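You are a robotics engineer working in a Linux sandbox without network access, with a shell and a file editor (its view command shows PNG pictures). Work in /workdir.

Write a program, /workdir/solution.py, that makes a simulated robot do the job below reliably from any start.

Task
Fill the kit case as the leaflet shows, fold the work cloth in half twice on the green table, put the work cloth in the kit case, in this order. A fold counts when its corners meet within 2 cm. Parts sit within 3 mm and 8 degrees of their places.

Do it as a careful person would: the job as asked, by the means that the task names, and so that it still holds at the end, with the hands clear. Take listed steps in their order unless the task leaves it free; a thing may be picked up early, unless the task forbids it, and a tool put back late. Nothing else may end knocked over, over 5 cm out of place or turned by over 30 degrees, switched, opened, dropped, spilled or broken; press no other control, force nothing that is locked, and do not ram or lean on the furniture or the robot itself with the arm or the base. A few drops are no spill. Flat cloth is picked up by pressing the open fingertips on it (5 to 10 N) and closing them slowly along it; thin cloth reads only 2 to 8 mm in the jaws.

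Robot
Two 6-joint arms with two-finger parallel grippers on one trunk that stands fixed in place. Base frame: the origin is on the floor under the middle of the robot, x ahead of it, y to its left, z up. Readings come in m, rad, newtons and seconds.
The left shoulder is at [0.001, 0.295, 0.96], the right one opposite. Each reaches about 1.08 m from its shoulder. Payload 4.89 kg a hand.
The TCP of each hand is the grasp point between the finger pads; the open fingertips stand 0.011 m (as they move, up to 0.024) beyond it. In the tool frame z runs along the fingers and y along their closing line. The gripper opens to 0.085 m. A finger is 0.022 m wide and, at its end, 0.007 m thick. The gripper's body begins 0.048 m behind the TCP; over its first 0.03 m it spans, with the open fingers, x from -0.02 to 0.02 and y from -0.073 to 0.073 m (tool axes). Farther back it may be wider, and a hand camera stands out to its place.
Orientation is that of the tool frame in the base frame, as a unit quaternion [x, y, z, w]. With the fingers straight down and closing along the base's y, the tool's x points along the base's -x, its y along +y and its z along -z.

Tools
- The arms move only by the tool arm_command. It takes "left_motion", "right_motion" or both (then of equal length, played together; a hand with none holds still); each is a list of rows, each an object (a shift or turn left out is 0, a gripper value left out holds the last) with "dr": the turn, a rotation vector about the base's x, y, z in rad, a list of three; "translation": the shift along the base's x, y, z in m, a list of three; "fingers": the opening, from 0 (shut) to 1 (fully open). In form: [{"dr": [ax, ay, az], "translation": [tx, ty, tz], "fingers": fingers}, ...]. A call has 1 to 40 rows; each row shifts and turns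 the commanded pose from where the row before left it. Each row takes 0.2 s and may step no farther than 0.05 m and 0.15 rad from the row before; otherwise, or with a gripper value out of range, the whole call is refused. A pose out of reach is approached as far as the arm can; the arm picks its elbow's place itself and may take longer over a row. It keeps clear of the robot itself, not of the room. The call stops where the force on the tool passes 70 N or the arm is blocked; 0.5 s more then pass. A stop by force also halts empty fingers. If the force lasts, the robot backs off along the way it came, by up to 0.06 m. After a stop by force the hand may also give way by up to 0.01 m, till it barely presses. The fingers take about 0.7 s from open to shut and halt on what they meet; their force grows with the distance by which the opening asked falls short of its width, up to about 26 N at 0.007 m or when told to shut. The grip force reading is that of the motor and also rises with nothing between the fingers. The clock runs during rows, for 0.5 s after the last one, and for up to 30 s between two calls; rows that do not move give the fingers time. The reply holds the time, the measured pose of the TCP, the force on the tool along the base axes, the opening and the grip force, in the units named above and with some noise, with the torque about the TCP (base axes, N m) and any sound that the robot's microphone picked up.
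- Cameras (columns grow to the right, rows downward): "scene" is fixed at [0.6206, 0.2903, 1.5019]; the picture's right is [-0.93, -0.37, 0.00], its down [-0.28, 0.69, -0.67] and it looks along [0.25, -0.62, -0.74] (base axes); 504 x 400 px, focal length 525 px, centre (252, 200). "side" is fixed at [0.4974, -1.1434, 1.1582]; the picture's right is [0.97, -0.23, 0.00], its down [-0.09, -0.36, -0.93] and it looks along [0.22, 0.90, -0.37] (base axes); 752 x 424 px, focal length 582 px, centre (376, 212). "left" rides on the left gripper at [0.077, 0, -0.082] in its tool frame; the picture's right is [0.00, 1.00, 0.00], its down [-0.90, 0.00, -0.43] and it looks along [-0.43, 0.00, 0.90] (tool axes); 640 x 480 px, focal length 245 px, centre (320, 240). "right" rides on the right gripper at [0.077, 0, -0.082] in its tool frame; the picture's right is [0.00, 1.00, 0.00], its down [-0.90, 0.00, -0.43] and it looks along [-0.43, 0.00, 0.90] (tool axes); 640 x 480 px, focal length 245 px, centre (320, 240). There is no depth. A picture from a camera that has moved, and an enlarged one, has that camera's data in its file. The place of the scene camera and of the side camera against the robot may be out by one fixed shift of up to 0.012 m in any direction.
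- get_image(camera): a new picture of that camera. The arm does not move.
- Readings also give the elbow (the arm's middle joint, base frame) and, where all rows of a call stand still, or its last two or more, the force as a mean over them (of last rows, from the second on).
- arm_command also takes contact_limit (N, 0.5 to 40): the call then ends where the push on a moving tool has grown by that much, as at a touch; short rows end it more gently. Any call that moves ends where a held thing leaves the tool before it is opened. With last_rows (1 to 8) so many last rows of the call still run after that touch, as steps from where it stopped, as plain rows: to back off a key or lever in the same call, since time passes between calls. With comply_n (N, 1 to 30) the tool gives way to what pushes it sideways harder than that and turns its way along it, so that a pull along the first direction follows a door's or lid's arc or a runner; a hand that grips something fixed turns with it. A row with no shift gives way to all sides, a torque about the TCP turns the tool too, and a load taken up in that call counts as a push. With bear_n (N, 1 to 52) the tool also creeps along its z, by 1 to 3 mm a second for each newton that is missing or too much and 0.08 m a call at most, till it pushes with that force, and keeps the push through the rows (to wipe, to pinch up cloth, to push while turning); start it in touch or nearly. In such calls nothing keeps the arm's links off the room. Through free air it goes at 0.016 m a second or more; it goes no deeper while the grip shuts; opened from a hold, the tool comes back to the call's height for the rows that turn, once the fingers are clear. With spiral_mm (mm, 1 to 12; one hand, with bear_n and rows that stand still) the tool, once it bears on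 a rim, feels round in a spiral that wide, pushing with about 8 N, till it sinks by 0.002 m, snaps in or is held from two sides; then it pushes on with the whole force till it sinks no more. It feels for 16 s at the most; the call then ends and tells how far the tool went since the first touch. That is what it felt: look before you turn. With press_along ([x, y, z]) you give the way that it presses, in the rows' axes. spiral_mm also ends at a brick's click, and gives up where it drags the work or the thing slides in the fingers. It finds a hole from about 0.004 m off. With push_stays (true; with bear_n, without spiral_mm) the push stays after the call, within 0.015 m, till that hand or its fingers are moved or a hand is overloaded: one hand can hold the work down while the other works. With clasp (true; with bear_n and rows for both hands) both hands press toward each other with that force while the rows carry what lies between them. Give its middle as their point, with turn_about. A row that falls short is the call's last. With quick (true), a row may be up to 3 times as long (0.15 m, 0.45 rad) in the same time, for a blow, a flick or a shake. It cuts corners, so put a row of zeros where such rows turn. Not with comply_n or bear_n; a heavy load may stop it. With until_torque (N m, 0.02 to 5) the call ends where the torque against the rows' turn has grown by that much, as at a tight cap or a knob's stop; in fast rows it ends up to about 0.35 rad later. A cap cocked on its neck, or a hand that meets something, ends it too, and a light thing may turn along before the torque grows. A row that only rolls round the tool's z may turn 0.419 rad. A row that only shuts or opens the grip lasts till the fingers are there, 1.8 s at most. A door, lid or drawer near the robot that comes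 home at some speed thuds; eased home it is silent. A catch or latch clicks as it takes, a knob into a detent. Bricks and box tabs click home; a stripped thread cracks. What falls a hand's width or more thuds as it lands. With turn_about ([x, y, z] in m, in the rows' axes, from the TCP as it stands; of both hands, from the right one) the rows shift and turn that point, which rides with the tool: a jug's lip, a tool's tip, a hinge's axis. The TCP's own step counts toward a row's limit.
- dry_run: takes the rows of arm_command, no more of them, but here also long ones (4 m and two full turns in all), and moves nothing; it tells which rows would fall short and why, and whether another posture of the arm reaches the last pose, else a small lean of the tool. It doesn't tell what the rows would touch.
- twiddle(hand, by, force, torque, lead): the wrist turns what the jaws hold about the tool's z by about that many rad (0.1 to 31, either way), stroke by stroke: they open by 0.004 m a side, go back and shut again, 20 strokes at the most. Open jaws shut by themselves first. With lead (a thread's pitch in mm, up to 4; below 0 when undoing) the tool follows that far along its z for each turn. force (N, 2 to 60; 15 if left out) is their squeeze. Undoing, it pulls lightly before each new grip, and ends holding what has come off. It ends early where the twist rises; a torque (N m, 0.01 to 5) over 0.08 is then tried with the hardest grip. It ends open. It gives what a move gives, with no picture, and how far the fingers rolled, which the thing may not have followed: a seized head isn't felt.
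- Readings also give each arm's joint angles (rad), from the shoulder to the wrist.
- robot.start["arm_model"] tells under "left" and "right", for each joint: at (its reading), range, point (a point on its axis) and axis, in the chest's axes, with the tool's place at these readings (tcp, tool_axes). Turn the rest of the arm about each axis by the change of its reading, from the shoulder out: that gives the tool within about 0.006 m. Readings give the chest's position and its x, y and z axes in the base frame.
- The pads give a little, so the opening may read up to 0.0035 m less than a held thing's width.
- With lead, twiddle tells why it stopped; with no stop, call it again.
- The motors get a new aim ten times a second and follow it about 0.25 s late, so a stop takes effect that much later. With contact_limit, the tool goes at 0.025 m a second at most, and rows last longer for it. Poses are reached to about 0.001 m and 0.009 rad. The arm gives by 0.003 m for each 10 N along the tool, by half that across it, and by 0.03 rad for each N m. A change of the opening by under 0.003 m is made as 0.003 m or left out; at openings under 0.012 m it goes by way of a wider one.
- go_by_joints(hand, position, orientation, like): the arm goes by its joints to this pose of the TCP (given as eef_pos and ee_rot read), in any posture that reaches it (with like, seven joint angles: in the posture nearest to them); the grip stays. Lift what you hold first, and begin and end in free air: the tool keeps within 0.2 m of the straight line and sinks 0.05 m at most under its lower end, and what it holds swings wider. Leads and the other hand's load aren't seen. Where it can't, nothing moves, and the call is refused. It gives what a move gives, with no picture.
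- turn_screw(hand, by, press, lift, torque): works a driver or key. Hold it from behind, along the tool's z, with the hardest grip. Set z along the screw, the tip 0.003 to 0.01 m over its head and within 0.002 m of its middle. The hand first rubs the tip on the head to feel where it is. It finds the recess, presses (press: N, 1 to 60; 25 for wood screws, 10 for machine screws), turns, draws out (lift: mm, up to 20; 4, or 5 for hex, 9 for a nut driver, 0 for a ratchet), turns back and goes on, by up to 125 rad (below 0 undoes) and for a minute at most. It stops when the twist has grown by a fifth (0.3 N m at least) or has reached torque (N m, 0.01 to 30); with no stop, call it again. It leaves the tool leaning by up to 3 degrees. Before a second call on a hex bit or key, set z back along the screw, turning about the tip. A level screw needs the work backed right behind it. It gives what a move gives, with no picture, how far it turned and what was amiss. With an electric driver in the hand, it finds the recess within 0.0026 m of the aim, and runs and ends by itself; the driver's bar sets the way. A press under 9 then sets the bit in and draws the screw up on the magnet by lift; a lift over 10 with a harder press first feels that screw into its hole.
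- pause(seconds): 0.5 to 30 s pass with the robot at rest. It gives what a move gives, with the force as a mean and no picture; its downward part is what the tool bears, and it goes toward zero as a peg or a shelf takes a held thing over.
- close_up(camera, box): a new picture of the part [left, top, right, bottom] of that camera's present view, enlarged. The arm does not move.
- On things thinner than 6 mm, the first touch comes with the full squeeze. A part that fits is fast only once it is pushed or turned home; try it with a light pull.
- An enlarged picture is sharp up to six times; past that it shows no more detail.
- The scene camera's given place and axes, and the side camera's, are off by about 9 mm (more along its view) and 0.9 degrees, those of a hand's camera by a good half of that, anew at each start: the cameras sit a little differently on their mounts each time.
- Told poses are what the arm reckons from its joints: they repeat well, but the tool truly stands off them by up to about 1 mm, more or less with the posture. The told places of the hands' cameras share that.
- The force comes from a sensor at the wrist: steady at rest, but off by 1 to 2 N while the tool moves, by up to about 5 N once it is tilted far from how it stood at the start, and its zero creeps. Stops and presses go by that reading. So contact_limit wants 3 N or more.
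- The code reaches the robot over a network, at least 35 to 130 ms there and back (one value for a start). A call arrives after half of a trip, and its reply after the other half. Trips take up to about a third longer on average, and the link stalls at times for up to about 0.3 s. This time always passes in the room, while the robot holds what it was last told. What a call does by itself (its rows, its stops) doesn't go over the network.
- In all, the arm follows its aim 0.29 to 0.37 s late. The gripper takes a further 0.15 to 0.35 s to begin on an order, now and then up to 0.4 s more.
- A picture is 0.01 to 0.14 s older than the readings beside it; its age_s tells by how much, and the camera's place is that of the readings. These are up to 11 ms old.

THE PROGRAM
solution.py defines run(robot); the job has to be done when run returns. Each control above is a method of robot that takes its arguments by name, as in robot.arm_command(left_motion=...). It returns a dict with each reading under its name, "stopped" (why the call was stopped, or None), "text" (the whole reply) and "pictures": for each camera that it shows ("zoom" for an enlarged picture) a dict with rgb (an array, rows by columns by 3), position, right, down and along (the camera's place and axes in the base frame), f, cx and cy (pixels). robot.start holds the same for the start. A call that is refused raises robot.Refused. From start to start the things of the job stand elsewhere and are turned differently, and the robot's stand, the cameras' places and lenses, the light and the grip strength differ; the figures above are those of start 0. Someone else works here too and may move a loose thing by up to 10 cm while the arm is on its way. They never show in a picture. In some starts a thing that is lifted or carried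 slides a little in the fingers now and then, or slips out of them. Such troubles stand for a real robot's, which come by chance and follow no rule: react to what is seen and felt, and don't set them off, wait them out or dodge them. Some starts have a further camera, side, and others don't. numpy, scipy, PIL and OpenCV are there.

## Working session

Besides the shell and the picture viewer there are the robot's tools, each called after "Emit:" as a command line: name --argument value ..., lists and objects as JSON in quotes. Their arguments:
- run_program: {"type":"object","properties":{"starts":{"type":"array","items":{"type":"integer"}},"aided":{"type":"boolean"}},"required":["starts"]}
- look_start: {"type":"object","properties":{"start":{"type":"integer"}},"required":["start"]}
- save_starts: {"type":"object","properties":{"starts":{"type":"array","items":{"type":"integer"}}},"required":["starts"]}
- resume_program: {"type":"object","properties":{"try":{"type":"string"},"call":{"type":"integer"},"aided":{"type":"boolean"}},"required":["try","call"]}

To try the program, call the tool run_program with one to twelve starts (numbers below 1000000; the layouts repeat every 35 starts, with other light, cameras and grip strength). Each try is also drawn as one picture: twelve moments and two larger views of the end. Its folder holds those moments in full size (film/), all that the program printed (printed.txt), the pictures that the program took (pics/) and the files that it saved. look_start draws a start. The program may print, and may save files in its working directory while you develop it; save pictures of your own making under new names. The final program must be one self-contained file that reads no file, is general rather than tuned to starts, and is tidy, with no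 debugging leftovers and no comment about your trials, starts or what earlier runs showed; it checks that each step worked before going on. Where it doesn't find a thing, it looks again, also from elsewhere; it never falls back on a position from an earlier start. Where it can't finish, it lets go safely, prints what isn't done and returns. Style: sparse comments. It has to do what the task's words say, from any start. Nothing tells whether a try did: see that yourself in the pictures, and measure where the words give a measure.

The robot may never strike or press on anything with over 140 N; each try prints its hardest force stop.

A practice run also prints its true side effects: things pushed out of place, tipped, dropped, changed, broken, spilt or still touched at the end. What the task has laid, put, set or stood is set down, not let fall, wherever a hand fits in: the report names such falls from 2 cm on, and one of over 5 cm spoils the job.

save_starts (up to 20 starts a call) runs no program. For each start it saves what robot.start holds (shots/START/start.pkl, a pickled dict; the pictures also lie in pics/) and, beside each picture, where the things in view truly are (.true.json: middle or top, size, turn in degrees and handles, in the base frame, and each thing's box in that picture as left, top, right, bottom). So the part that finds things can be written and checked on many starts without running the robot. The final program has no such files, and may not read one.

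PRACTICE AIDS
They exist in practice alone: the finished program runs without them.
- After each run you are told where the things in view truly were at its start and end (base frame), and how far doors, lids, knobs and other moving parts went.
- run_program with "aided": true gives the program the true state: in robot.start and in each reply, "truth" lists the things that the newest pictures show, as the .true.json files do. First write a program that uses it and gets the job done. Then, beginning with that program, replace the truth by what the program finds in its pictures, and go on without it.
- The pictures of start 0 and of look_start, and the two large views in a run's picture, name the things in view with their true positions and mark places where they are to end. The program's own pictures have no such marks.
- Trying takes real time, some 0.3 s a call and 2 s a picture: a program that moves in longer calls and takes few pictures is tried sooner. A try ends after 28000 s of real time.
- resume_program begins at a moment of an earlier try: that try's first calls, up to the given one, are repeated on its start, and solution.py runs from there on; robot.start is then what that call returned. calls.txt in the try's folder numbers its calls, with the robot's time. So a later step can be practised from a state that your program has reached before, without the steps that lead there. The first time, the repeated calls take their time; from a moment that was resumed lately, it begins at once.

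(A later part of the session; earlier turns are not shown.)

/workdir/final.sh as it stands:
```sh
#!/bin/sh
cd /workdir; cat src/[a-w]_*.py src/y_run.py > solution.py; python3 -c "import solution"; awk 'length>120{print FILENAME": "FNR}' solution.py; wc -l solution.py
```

```bash
cd /workdir && sed -n 950,1424p solution.py
```

```text
        tcp, rot = cell.frame()
        self.held = rot.inv().apply(part.pos - tcp) * [1, 0, 1], rot.inv() * part.rot
        self.grip = grip
        return True

    def carried(self):
        tcp, rot = self.cell.frame()
        return tcp + rot.apply(self.held[0]), rot * self.held[1]

    def aim(self, part, z):
        """The hand's pose that holds the part upright with its foot at z over its pocket."""
        case, axis = self.cell.case, self.held[1].apply(UP)
        p = pose(case.world(part.pocket), z, case.yaw + self.end, 0, np.arctan2(-axis[0], -axis[2]))
        if not part.round:
            p[3] += wrap(case.yaw - yaw_of(attitude(p) * self.held[1]), np.pi)
        p[:3] += attitude(p).apply(UP * TIP - self.held[0])
        return p

    def holding(self, part):
        return self.cell.width() > 2 * part.half[0] - 0.004

    def measure_held(self, view, part):
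        """Fits the part between the fingers, where it may have slid or swung."""
        tcp, hand = self.cell.frame()
        pos, rot = self.carried()
        sideways = np.r_[hand.apply([0, 1, 0]), 0, 0, 0]
        part.pos, part.rot, share = fit_part(view, part, pos, rot, np.array([sideways]), (0.001, 0.0006))
        self.held = hand.inv().apply(part.pos - tcp), hand.inv() * part.rot
        return share

    def line_up(self, part):
        """Brings the part just over its pocket; says whether both are seen to be there."""
        cell = self.cell
        for _ in range(4):
            over = self.aim(part, self.CARRY)
            cell.travel(over, over[2], step=0.03)
            if not self.holding(part):
                return False
            view = cell.look(level(cell.case.world((-0.05, 0)), FOAM), 0.3)
            part.pos, part.rot = self.carried()
            if not cell.check_case(view):
                cell.relocate_case()
                over = self.aim(part, self.CARRY)
                cell.travel(over, over[2], step=0.03)
            if np.linalg.norm((self.aim(part, self.CARRY) - over)[:2]) < 0.01:
                break
        cell.move(self.aim(part, FOAM + 0.022), step=0.02)
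        view = cell.look(level(cell.case.world(part.pocket), FOAM), 0.12)
        if not self.holding(part):
            return False
        self.measure_held(view, part)
        return cell.case.refine(view, cell.parts, (0.003, 0.0015, 0.0008)) > 0.6

    def insert(self, part, spiral):
        cell, still = self.cell, {"right": [{"translation": [0, 0, 0]}] * 4}
        goal = self.aim(part, FOAM + 0.004)
        cell.move(goal, step=0.01)
        cell.rest()
        cell.move(goal)
        cell.move(raised(goal, -0.028), step=0.004, contact_limit=5)
        for search in ({}, {"spiral_mm": spiral}):
            if self.carried()[0][2] > FLOOR + 0.004:
                cell.play(still, bear_n=6, press_along=[0, 0, -1], **search)
        return self.carried()[0][2] < FOAM - 0.006

    def let_go(self, part):
        cell = self.cell
        part.pos, part.rot = self.carried()
        self.held = None
        cell.grip([2 * part.half[0] + 0.005])
        cell.move(at_height(cell.at(), 0.86), step=0.02)

    def put_back(self, part):
        self.cell.travel(raised(self.grip, 0.025), self.grip[2] + self.CARRY - TRAY, step=0.03)
        self.cell.move(raised(self.grip, -0.01), step=0.004, contact_limit=4)
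        self.let_go(part)

    def sits(self, view, part):
        pos, rot = level(self.cell.case.world(part.pocket), FLOOR), about_z(self.cell.case.yaw)
        found, rot, share = fit_part(view, part, pos, rot, SLIDE[:2] if part.round else SLIDE)
        return np.linalg.norm(found - pos) < 0.003 and share > 0.3 and mark_share(view, part, found, rot) > 0.2

    def inspect(self, parts, sides):
        """Looks from these sides (None: from where the hand is) until each part has been seen in its pocket."""
        cell = self.cell
        for side in sides:
            if not parts:
                break
            if side is not None:
                cell.travel(pose(cell.case.world(Case.FOAM_MIDDLE), 0.87, cell.case.yaw + side * DEG), jaws=JAW)
            view = cell.look(level(cell.case.world((-0.05, 0)), FOAM), 0.25)
            if cell.check_case(view):
                parts = [part for part in parts if not self.sits(view, part)]
            elif side is not None:
                cell.relocate_case()
        for part in parts:
            part.seated = False

    def place(self, part):
        for spiral in (3, 4, 6):
            lined_up = self.line_up(part)
            if not self.holding(part):
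                self.held = None
                return self.search(part)
            if lined_up and self.insert(part, spiral):
                self.let_go(part)
                part.seated = True
                return self.inspect([part], (None, *self.SIDES))
        return self.put_back(part)


def hand_gap(p, width, obstacles):
    """Least distance to the points from the gripper's thin linkage, its core, the box on its back and its camera."""
    x, y, z = attitude(p).inv().apply(obstacles - p[:3]).T
    finger = width / 2 + 0.013
    links = np.interp(-z, [0.04, 0.046, 0.1, 0.125], [finger, finger + 0.017, 0.069, 0.038])
    core = [np.interp(-z, [0.04, 0.06, 0.12, 0.125], half)
            for half in ([0.011, 0.02, 0.02, 0.038], [finger, finger, 0.03, 0.038])]
    solids = ([abs(x) - 0.0135, abs(y) - links, z], [abs(x) - core[0], abs(y) - core[1], z],
              [abs(x + 0.042) - 0.012, abs(y) - 0.02, abs(z + 0.127) - 0.021],
              [abs(x - 0.075) - 0.028, abs(y) - 0.024, abs(z + 0.115) - 0.022])
    return min(np.max(gaps, axis=0).min() for gaps in solids)


class Stance:
    """The hands' poses for the first fold; far is where the cloth's ends are to land, in the cloth's frame."""

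    SPOTS = {"left": 0.102, "right": -0.102}
    BIAS = {"left": 0.002, "right": -0.002}
    LIFT = [(-0.01, 0.14, 35), (0, 0.13, 40)]
    LAY = [(-0.02, 0.105, 40), (-0.06, 0.08, 45), (-0.11, 0.045, 50), (-0.14, 0.022, 50)]
    LEAVE = [(-0.17, 0.04, 45), (-0.18, 0.10, 30), (-0.17, 0.15, 20)]

    def __init__(self, frame, lean, more, far):
        self.frame, self.lean, self.more, self.far = frame, lean, more, far

    def hands(self, x, z, roll):
        """Both hands on a line across the cloth, each with its lower fingertip corner over its spot."""
        leans = self.lean + self.more * np.clip((z - 0.03) / 0.07, 0, 1), 0.0
        return {hand: pose(self.frame.world((self.far + x, spot - 0.011 * np.cos(t) * np.sign(t))),
                           TABLE + z + 0.011 * np.sin(t), self.frame.yaw + np.pi / 2, -roll * DEG, -t)
                for (hand, spot), t in zip(self.SPOTS.items(), leans)}

    def path(self, points):
        return {hand: [self.hands(*p)[hand] for p in points] for hand in self.SPOTS}

    def centre_on(self, cloth):
        left, right = (cloth.world(cloth.halfway(y) + [self.BIAS[hand], 0]) for hand, y in self.SPOTS.items())
        self.frame = Frame((left + right) / 2, -np.arctan2(*(left - right)))


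class Folder:
    """Folds the cloth twice and lays it in the bay."""

    SIZES = [(0.26, 0.26), (0.26, 0.128), (0.126, 0.128)]
    PINCH, SCOOP = 0.03, 0.08
    APPROACH = [(0.06, 0.03, 42), (0.055, -0.042, 47), (0.008, -0.042, 50), (0.006, 0.004, 50)]
    ARC = [(-0.95, 0.035, 47), (-0.7, 0.062, 25), (-0.2, 0.072, -5), (0.35, 0.058, -32), (0.75, 0.035, -40),
           (1, 0.018, -40)]
    HOIST = [(0.005, 0.035, 5), (0.04, 0.1, 25), (0.08, 0.165, 30)]
    DRAPE = [(0.085, 0.125), (0.078, 0.1), (0.052, 0.075), (0.022, 0.045), (0, 0.022)]

    def __init__(self, cell):
        self.cell = cell
        self.cloth, self.edges = None, None
        self.folds, self.stowed = 0, False
        self.juts = {1: 0.028, 2: 0.032}

    def run(self):
        """Each round takes the step that the cloth's outline calls for, so a step that failed comes again."""
        self.survey()
        for _ in range(10):
            self.lay_out()
            self.folds = self.count_folds()
            (self.first_fold, self.second_fold, self.stow)[self.folds]()
            if self.stowed:
                return
        raise Trouble("the cloth could not be handled")

    def count_folds(self):
        cloth = self.cloth
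        if cloth.size[1] > 1.5 * cloth.size[0]:
            cloth = self.cloth = cloth.turned(np.pi / 2)
        for folds, size in enumerate(self.SIZES):
            if np.abs(cloth.size - size).max() < 0.02:
                return folds
        raise Trouble("the cloth lies askew or rumpled")

    def survey(self):
        cell = self.cell
        for aside, height in ((-0.2, 0.42), (-0.3, 0.44), (-0.1, 0.4)):
            view = cell.overlook(cell.case.world((-0.02, aside)), 0.6, height)
            self.edges = table_edges(view, cell.case)
            if self.edges is not None and cell.check_case(view):
                self.cloth = find_cloth(view, cell.case.world((0, -0.3)), 0.4, 0.0, self.edges, TABLE + 0.002)
                if self.cloth:
                    return
        raise Trouble("the cloth was not found")

    def see(self):
        """The cloth as it shows from above, in a frame turned about as it is thought to be."""
        xy, best = self.cloth.xy, None
        for half, height in ((0.27, 0.36), (0.4, 0.42), (0.55, 0.44)):
            view = self.cell.overlook(np.maximum(xy, self.edges + 0.1), half, height)
            seen = find_cloth(view, xy, half, self.cloth.yaw, self.edges, TABLE + 0.002)
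            if seen:
                xy, best = seen.xy, seen
                if np.all((seen.world(seen.outline[~seen.sure]) - self.edges).min(axis=1) < 0.006):
                    break
        if not best:
            raise Trouble("the cloth was lost from sight")
        return best

    def obstacles(self):
        rim = self.cell.case.world(rectangle(Case.HALF, 60)[0])
        return np.vstack([level(rim, RIM)] + [part.body() for part in self.cell.parts])

    def unmoved(self):
        return self.cloth.agreement(self.cell.look(), self.edges) > 0.9

    def shove(self, goal, spot=(0, 0), top=TABLE):
        """Presses the open fingers on that spot of the cloth and slides it into the given frame."""
        cell, frames = self.cell, (self.cloth, goal)
        twist = np.pi / 2 * np.round((self.cloth.yaw + goal.yaw) / np.pi)
        tilts = [cell.reaching(f.world(spot), (top, top + 0.06), f.yaw - twist) for f in frames]
        if None in tilts:
            raise Trouble("the cloth is out of reach")
        z = top + 0.011 * np.sin(max(tilts)) - tip_rise(JAW)
        start, end = (pose(f.world(spot), z, f.yaw - twist, 0, max(tilts)) for f in frames)
        cell.travel(raised(start, 0.025), jaws=JAW)
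        if not self.unmoved():
            return
        self.touch("right", start)
        rows = cell.plan({"right": [at_height(end, cell.at()[2])]}, 0.015, 0.08)["right"]
        cell.play({"right": [{"translation": [0, 0, 0]}] * 2 + rows}, bear_n=4, press_along=[0, 0, -1])
        cell.move(raised(cell.at(), 0.06))
        self.cloth.xy, self.cloth.yaw = goal.xy, goal.yaw

    def touch(self, hand, goal):
        if not self.cell.move(**{hand: raised(goal, -0.012)}, contact_limit=3.5):
            raise Trouble("the table was not felt under the cloth")

    def bring(self, goal, spot=(0, 0)):
        """Slides the cloth until it is seen to lie in this frame."""
        for leeway in (0.005, 0.007, 0.009, 0.012, 0.015):
            if max(*np.abs(goal.local(self.cloth.xy)), 0.115 * abs(self.cloth.yaw - goal.yaw)) < leeway:
                return
            self.shove(goal, spot)
            if not self.cloth.follow(self.see()):
                self.lay_out()
        raise Trouble("the cloth could not be slid into place")

    def lay_out(self):
        """Brings the cloth wholly on the table and takes its outline."""
        for _ in range(4):
            self.cloth = self.see()
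            if self.cloth.whole:
                return
            middle = self.edges[0] + 0.2, (self.obstacles()[:, 1].min() + self.edges[1]) / 2
            self.shove(Frame(middle, self.cloth.yaw - wrap(self.cloth.yaw, np.pi / 2)))
        raise Trouble("the cloth could not be laid out")

    def stance(self):
        """Where to fold: the left hand has to reach over the case, for which the cloth may hang over the edge."""
        case, obstacles, options = self.cell.case, self.obstacles(), []
        for hang, yaw, gap in product(np.arange(0, 0.101, 0.02), (0.0, np.clip(case.yaw, -0.15, 0.15)),
                                      (0.012, 0.022, 0.035, 0.05)):
            frame = Frame((self.edges[0] + 0.135 - hang, case.xy[1] - 0.2), yaw)
            beside = frame.local(obstacles)
            frame.xy = frame.world((0, beside[beside[:, 0] < 0.16, 1].min() - gap - 0.13))
            far = max(0.055, self.edges[0] + 0.14 - frame.xy[0])
            over = self.edges[1] + 0.02 - frame.world((0, Stance.SPOTS["right"]))[1]
            for lean, more in product(np.arange(25, 46, 5) * DEG, (0, 10 * DEG)):
                stance = Stance(frame, lean, more, far)
                poses = [stance.hands(*p)["left"] for p in ((-far, 0, 0), *Stance.LIFT, *Stance.LAY[::3])]
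                excess = max(stretch("left", p) for p in poses) - 0.803
                room = min(hand_gap(p, self.PINCH, obstacles) for p in (poses[0], poses[-1]))
                flaws = sum(max(0, v) for v in (excess, 0.008 - room, over))
                options.append((hang / 0.08 + (lean + more / 2) / (20 * DEG) - 4 * gap + 200 * flaws, stance))
        return min(options, key=lambda o: o[0])[1]

    def sharpen(self):
        """Measures the cloth from close by; says whether it still lies as it did."""
        cell, cloth = self.cell, self.cloth
        before = cloth.xy
        cell.travel(pose(cloth.world((0, 0.07)), TABLE + 0.1, cloth.yaw + np.pi / 2), jaws=self.PINCH)
        seen = find_cloth(cell.look(), cloth.xy, 0.2, cloth.yaw, self.edges, TABLE + 0.0015)
        return bool(seen) and cloth.follow(seen) and np.linalg.norm(cloth.xy - before) < 0.006

    def first_fold(self):
        """Both hands pinch the midline, lift it until the halves hang together and lay it towards the robot."""
        cell = self.cell
        stance = self.stance()
        goal, far, lean = stance.frame, stance.far, stance.lean
        self.bring(goal, (max(-0.025, self.edges[0] + 0.035 - min(goal.xy[0], self.cloth.xy[0])), 0))
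        if not self.sharpen():
            return
        cloth = self.cloth
        stance.centre_on(cloth)
        down = stance.hands(-far, 0, 0)
        cell.move(down["right"] + [0, -0.03, 0.12, 0, 0, 0])
        cell.move(left=[pose((0.45, 0.0), 1.0, 0, 0, -lean / 2), down["left"] + [-0.06, 0.075, 0.19, -0.5, 0, 0]],
                  jaws=self.PINCH, slack=0.03)
        cell.move(**stance.path([(-far, 0.08, 0), (-far, 0.012, 0)]))
        cell.move(**stance.path([(-far, 0.006, 0)]))
        if self.pinch(down) and self.carry(stance.path([(-far, 0.06, 10), *Stance.LIFT]), 0.02):
            self.carry(stance.path(Stance.LAY), 0.012)
            self.release(down, -1, 4)
            cell.move(**stance.path(Stance.LEAVE), step=0.015)
            cloth.xy, cloth.yaw = cloth.world((far - 0.09, 0)), cloth.yaw + np.pi / 2
        else:
            cell.move(**stance.path([(-far, 0.008, 0)]), step=0.012)
            cell.grip([self.PINCH], down)
            cell.move(**stance.path([(-far, 0.15, 0)]))
        cell.move(left=[pose((0.5, -0.1), 1.0, 1.0, 0, -lean / 2), Cell.PARK],
                  right=[pose(cell.at()[:2], 0.92, 0.9), pose(cell.at()[:2] + [0.05, 0], 0.98)], jaws=JAW)

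    def empty(self, hands):
        return [hand for hand in hands if self.cell.width(hand) < 0.0008]

    def pinch(self, spots):
        """Presses the fingertips on the cloth and shuts them along it; a hand that missed tries again."""
        cell, hands = self.cell, list(spots)
        widths = [self.PINCH] * 2 + list(np.linspace(self.PINCH, 0, 9)) + [0] * 4
        for force in (7, 8.5, 10):
            for hand in hands:
                self.touch(hand, raised(spots[hand], -tip_rise(self.PINCH)))
            if cell.grip(widths, hands, bear_n=force, press_along=[0, 0, -1]):
                cell.grip([0] * 5, hands, bear_n=force, press_along=[0, 0, -1])
            hands = self.empty(spots)
            if not hands:
                return True
            cell.move(**{hand: raised(spots[hand], 0.008) for hand in hands})
            cell.grip([self.PINCH], hands)
        return False

    def carry(self, paths, step):
        """Goes through the poses, also after a stop on the way; says whether the cloth is still held."""
        for _ in range(3):
            if not self.cell.move(**paths, step=step) or self.empty(paths):
                break
            nearest = np.argmin([self.cell.miss("right", p) for p in paths["right"]])
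            paths = {hand: path[nearest:] for hand, path in paths.items()}
        return not self.empty(paths)

    def release(self, hands, upper, steps):
        """Opens the leaning fingers while the lower one stays where it is."""
        shift = attitude(self.cell.at()).apply([0, 0.003 * upper, 0]).tolist()
        rows = [{"fingers": 0.1 * (k + 1), "translation": shift} for k in range(steps)]
        self.cell.play({hand: rows + [{"fingers": 0.1 * steps}] * 2 for hand in hands})

    def beside(self, x, tilt, out, z, roll, width=SCOOP):
        """The pose with the lower fingertip this far out from the table's side and above its top."""
        p = pose((x, self.edges[1] - out), TABLE + z, 0, roll * DEG, tilt)
        p[:3] += attitude(p).apply([0, width / 2, tip_rise(width)])
        return p

    def reaches(self, x, tilt):
        return all(stretch("right", self.beside(x, tilt, *p)) < 0.79 for p in self.APPROACH)

    def scoop(self, x, tilt=0.0):
        """Takes what juts over the table's side by its faces, the lower finger coming up from below."""
        cell = self.cell

        def set_jaws(widths, last):
            rows = cell.plan({"right": [self.beside(x, tilt, *self.APPROACH[-1], w) for w in widths]})["right"]
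            rows = [{**row, "fingers": w / JAW} for row, w in zip(rows, widths)]
            if cell.play({"right": rows + [{"fingers": last / JAW}] * 3}):
                cell.move(self.beside(x, tilt, *self.APPROACH[-1], widths[-1]), jaws=last)

        way = [self.beside(x, tilt, *p) for p in self.APPROACH]
        cell.travel(way[0], jaws=self.SCOOP)
        if not self.unmoved():
            return False
        cell.move(way[1:], step=0.01)
        set_jaws(np.linspace(self.SCOOP, 0.004, 11)[1:], 0)
        # Too thick a grip means that a drooping layer was turned under; with less overhang it droops less.
        if cell.width() > 0.0015 + 0.0028 * self.folds and self.juts[self.folds] > 0.026:
            self.juts[self.folds] -= 0.004
        elif not self.empty(["right"]):
            return True
        set_jaws(np.linspace(0.004, self.SCOOP, 11)[1:], self.SCOOP)
        cell.move(way[-2::-1], step=0.01)
        return False

    def withdraw(self, side):
        p, way = self.cell.at(), side * heading(self.cell.at()[3] + np.pi / 2)
        self.cell.move([p + [*way * 0.03, 0.016, 0, 0, 0], p + [*way * 0.042, 0.06, 0, side * 20 * DEG, 0]], step=0.012)

    def berth(self):
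        """The x for the second fold, and the hand's tilt, that keep the hand in reach and clear of the case."""
        obstacles, options = self.obstacles(), []
        for x, tilt in product(self.edges[0] + np.arange(0.14, 0.281, 0.02), np.arange(0, 21, 5) * DEG):
            if self.reaches(x + 0.012, tilt):
                room = min(hand_gap(pose((x, self.edges[1] + y), TABLE + z, 0, -40 * DEG, tilt), 0.026, obstacles)
                           for y, z in ((0.23, 0.02), (0.255, 0.04)))
                options.append((min(room, 0.02) - 0.03 * tilt - 0.02 * abs(x - self.edges[0] - 0.22), x, tilt))
        if not options:
            raise Trouble("the table's side is out of reach")
        return max(options)[1:]

    def second_fold(self):
        """The right hand takes the strip's end at the table's side and carries it over to the other end."""
        cell = self.cell
        x, tilt = self.berth()
        self.bring(Frame((x, self.edges[1] + self.cloth.size[0] / 2 - self.juts[1]), np.pi / 2))
        cloth = self.cloth
        if not self.scoop(cloth.world((cloth.corners[0] + cloth.corners[3]) / 2)[0], tilt):
            return
        start = cloth.local(cell.at())
        middle = (cloth.corners[0, 0] + cloth.corners[1, 0]) / 2
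        radius = middle - start[0] - 0.004
        arc = [pose(cloth.world((middle + radius * u, start[1])), TABLE + z, cloth.yaw - np.pi / 2, roll * DEG, tilt)
               for u, z, roll in self.ARC]
        if self.carry({"right": arc}, 0.012):
            cloth.xy = cloth.world((0.065, 0))
        self.release(["right"], -1, 3)
        self.withdraw(1)

    def drape(self):
        case = self.cell.case
        return [pose(case.world(Case.BAY + [-0.015, y - 0.032]), FLOOR + z, case.yaw, 45 * DEG) for y, z in self.DRAPE]

    def stow(self):
        """Takes the packet by its four open corners, and drapes it into the bay."""
        cell = self.cell
        x = next((x for x in self.edges[0] + np.arange(0.2, 0.1, -0.01) if self.reaches(x, 0.0)), self.edges[0] + 0.1)
        self.bring(Frame((x + 0.01, self.edges[1] + self.cloth.size[0] / 2 - self.juts[2]), -np.pi / 2))
        if not self.scoop(self.cloth.world((self.cloth.size[0] / 2, -0.015))[0]):
            return
        lift = [cell.at() + [0, y, z, 0, -roll * DEG, 0] for y, z, roll in self.HOIST]
        if not (self.carry({"right": lift}, 0.015) and self.carry({"right": [raised(self.drape()[0], 0.04)]}, 0.02)):
            return
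        if not cell.check_case(cell.look(level(cell.case.xy, FOAM), 0.3)):
            self.carry({"right": [raised(self.drape()[0], 0.12)]}, 0.02)
            cell.check_case(cell.look(level(cell.case.xy, FOAM), 0.4))
        self.carry({"right": [raised(self.drape()[0], 0.04), *self.drape()]}, 0.012)
        self.release(["right"], 1, 3)
        self.withdraw(-1)
        self.stowed = self.in_bay()

    def in_bay(self):
        """Looks at the packet in the bay, and slides it off a wall that it rests on."""
        cell = self.cell
        for _ in range(3):
            view = cell.overlook(cell.case.world(Case.BAY), 0.2, 0.3)
            cell.check_case(view)
            bay = Frame(cell.case.world(Case.BAY), cell.case.yaw)
            seen = find_cloth(view, bay.xy, 0.17, bay.yaw, self.edges, FLOOR + 0.006)
            if not seen or np.any(np.abs(bay.local(seen.xy)) > Case.BAY_HALF):
                return False
            self.cloth = seen
            inside = np.all(np.abs(bay.local(seen.world(seen.outline))) < Case.BAY_HALF + 0.003)
            if np.prod(cv2.minAreaRect(seen.outline.astype(np.float32))[1]) > (0.14 if inside else 0.16) ** 2:
                raise Trouble("the cloth lies in the case with its corners apart")
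            if inside:
                return True
            self.shove(bay, seen.local(bay.xy) / 2, FLOOR)
        raise Trouble("the cloth rests on the wall of its bay")


def run(robot):
    cell = Cell(robot)
    folder = Folder(cell)
    try:
        cell.survey()
        Filler(cell).run()
        folder.run()
        print("The kit case is filled, and the folded cloth lies in it.")
    except Exception as trouble:
        undone = [f"seat the {part.name}" for part in cell.parts if not part.seated]
        undone += ["fold the cloth", "fold it again"][folder.folds:] + ["lay the cloth in the case"]
        print(f"Stopped: {trouble}. Not done: {', '.join(undone)}.")
        with suppress(Trouble):
            cell.give_up()
```

```bash
cd /workdir && sed -i '/self.area = cv2.contourArea/d' src/c_things.py && sed -i 's/r\.area/0.0/g' src/x_log*.py; ./final.sh; diff solution.py old/solution_069.py; python3 -c "import ast;ast.parse(open('solution.py').read())" && md5sum solution.py && cp solution.py old/solution_070.py; grep -n "area" src/x_log*.py
```

```text
1423 solution.py
635a636
>         self.area = cv2.contourArea(points.astype(np.float32))
0a698c6cc56832650d9edd426aeadafd  solution.py
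64:    print('   see [%d]' % SPY.n, r.xy.round(3), round(r.yaw / DEG, 1), 'size', mm(r.size), 'area', round(0.0 * 1e4), r.whole, 'pred', mm(r.xy - s.cloth.xy), round((r.yaw - s.cloth.yaw) / DEG, 1)); cl('truth', r)
```

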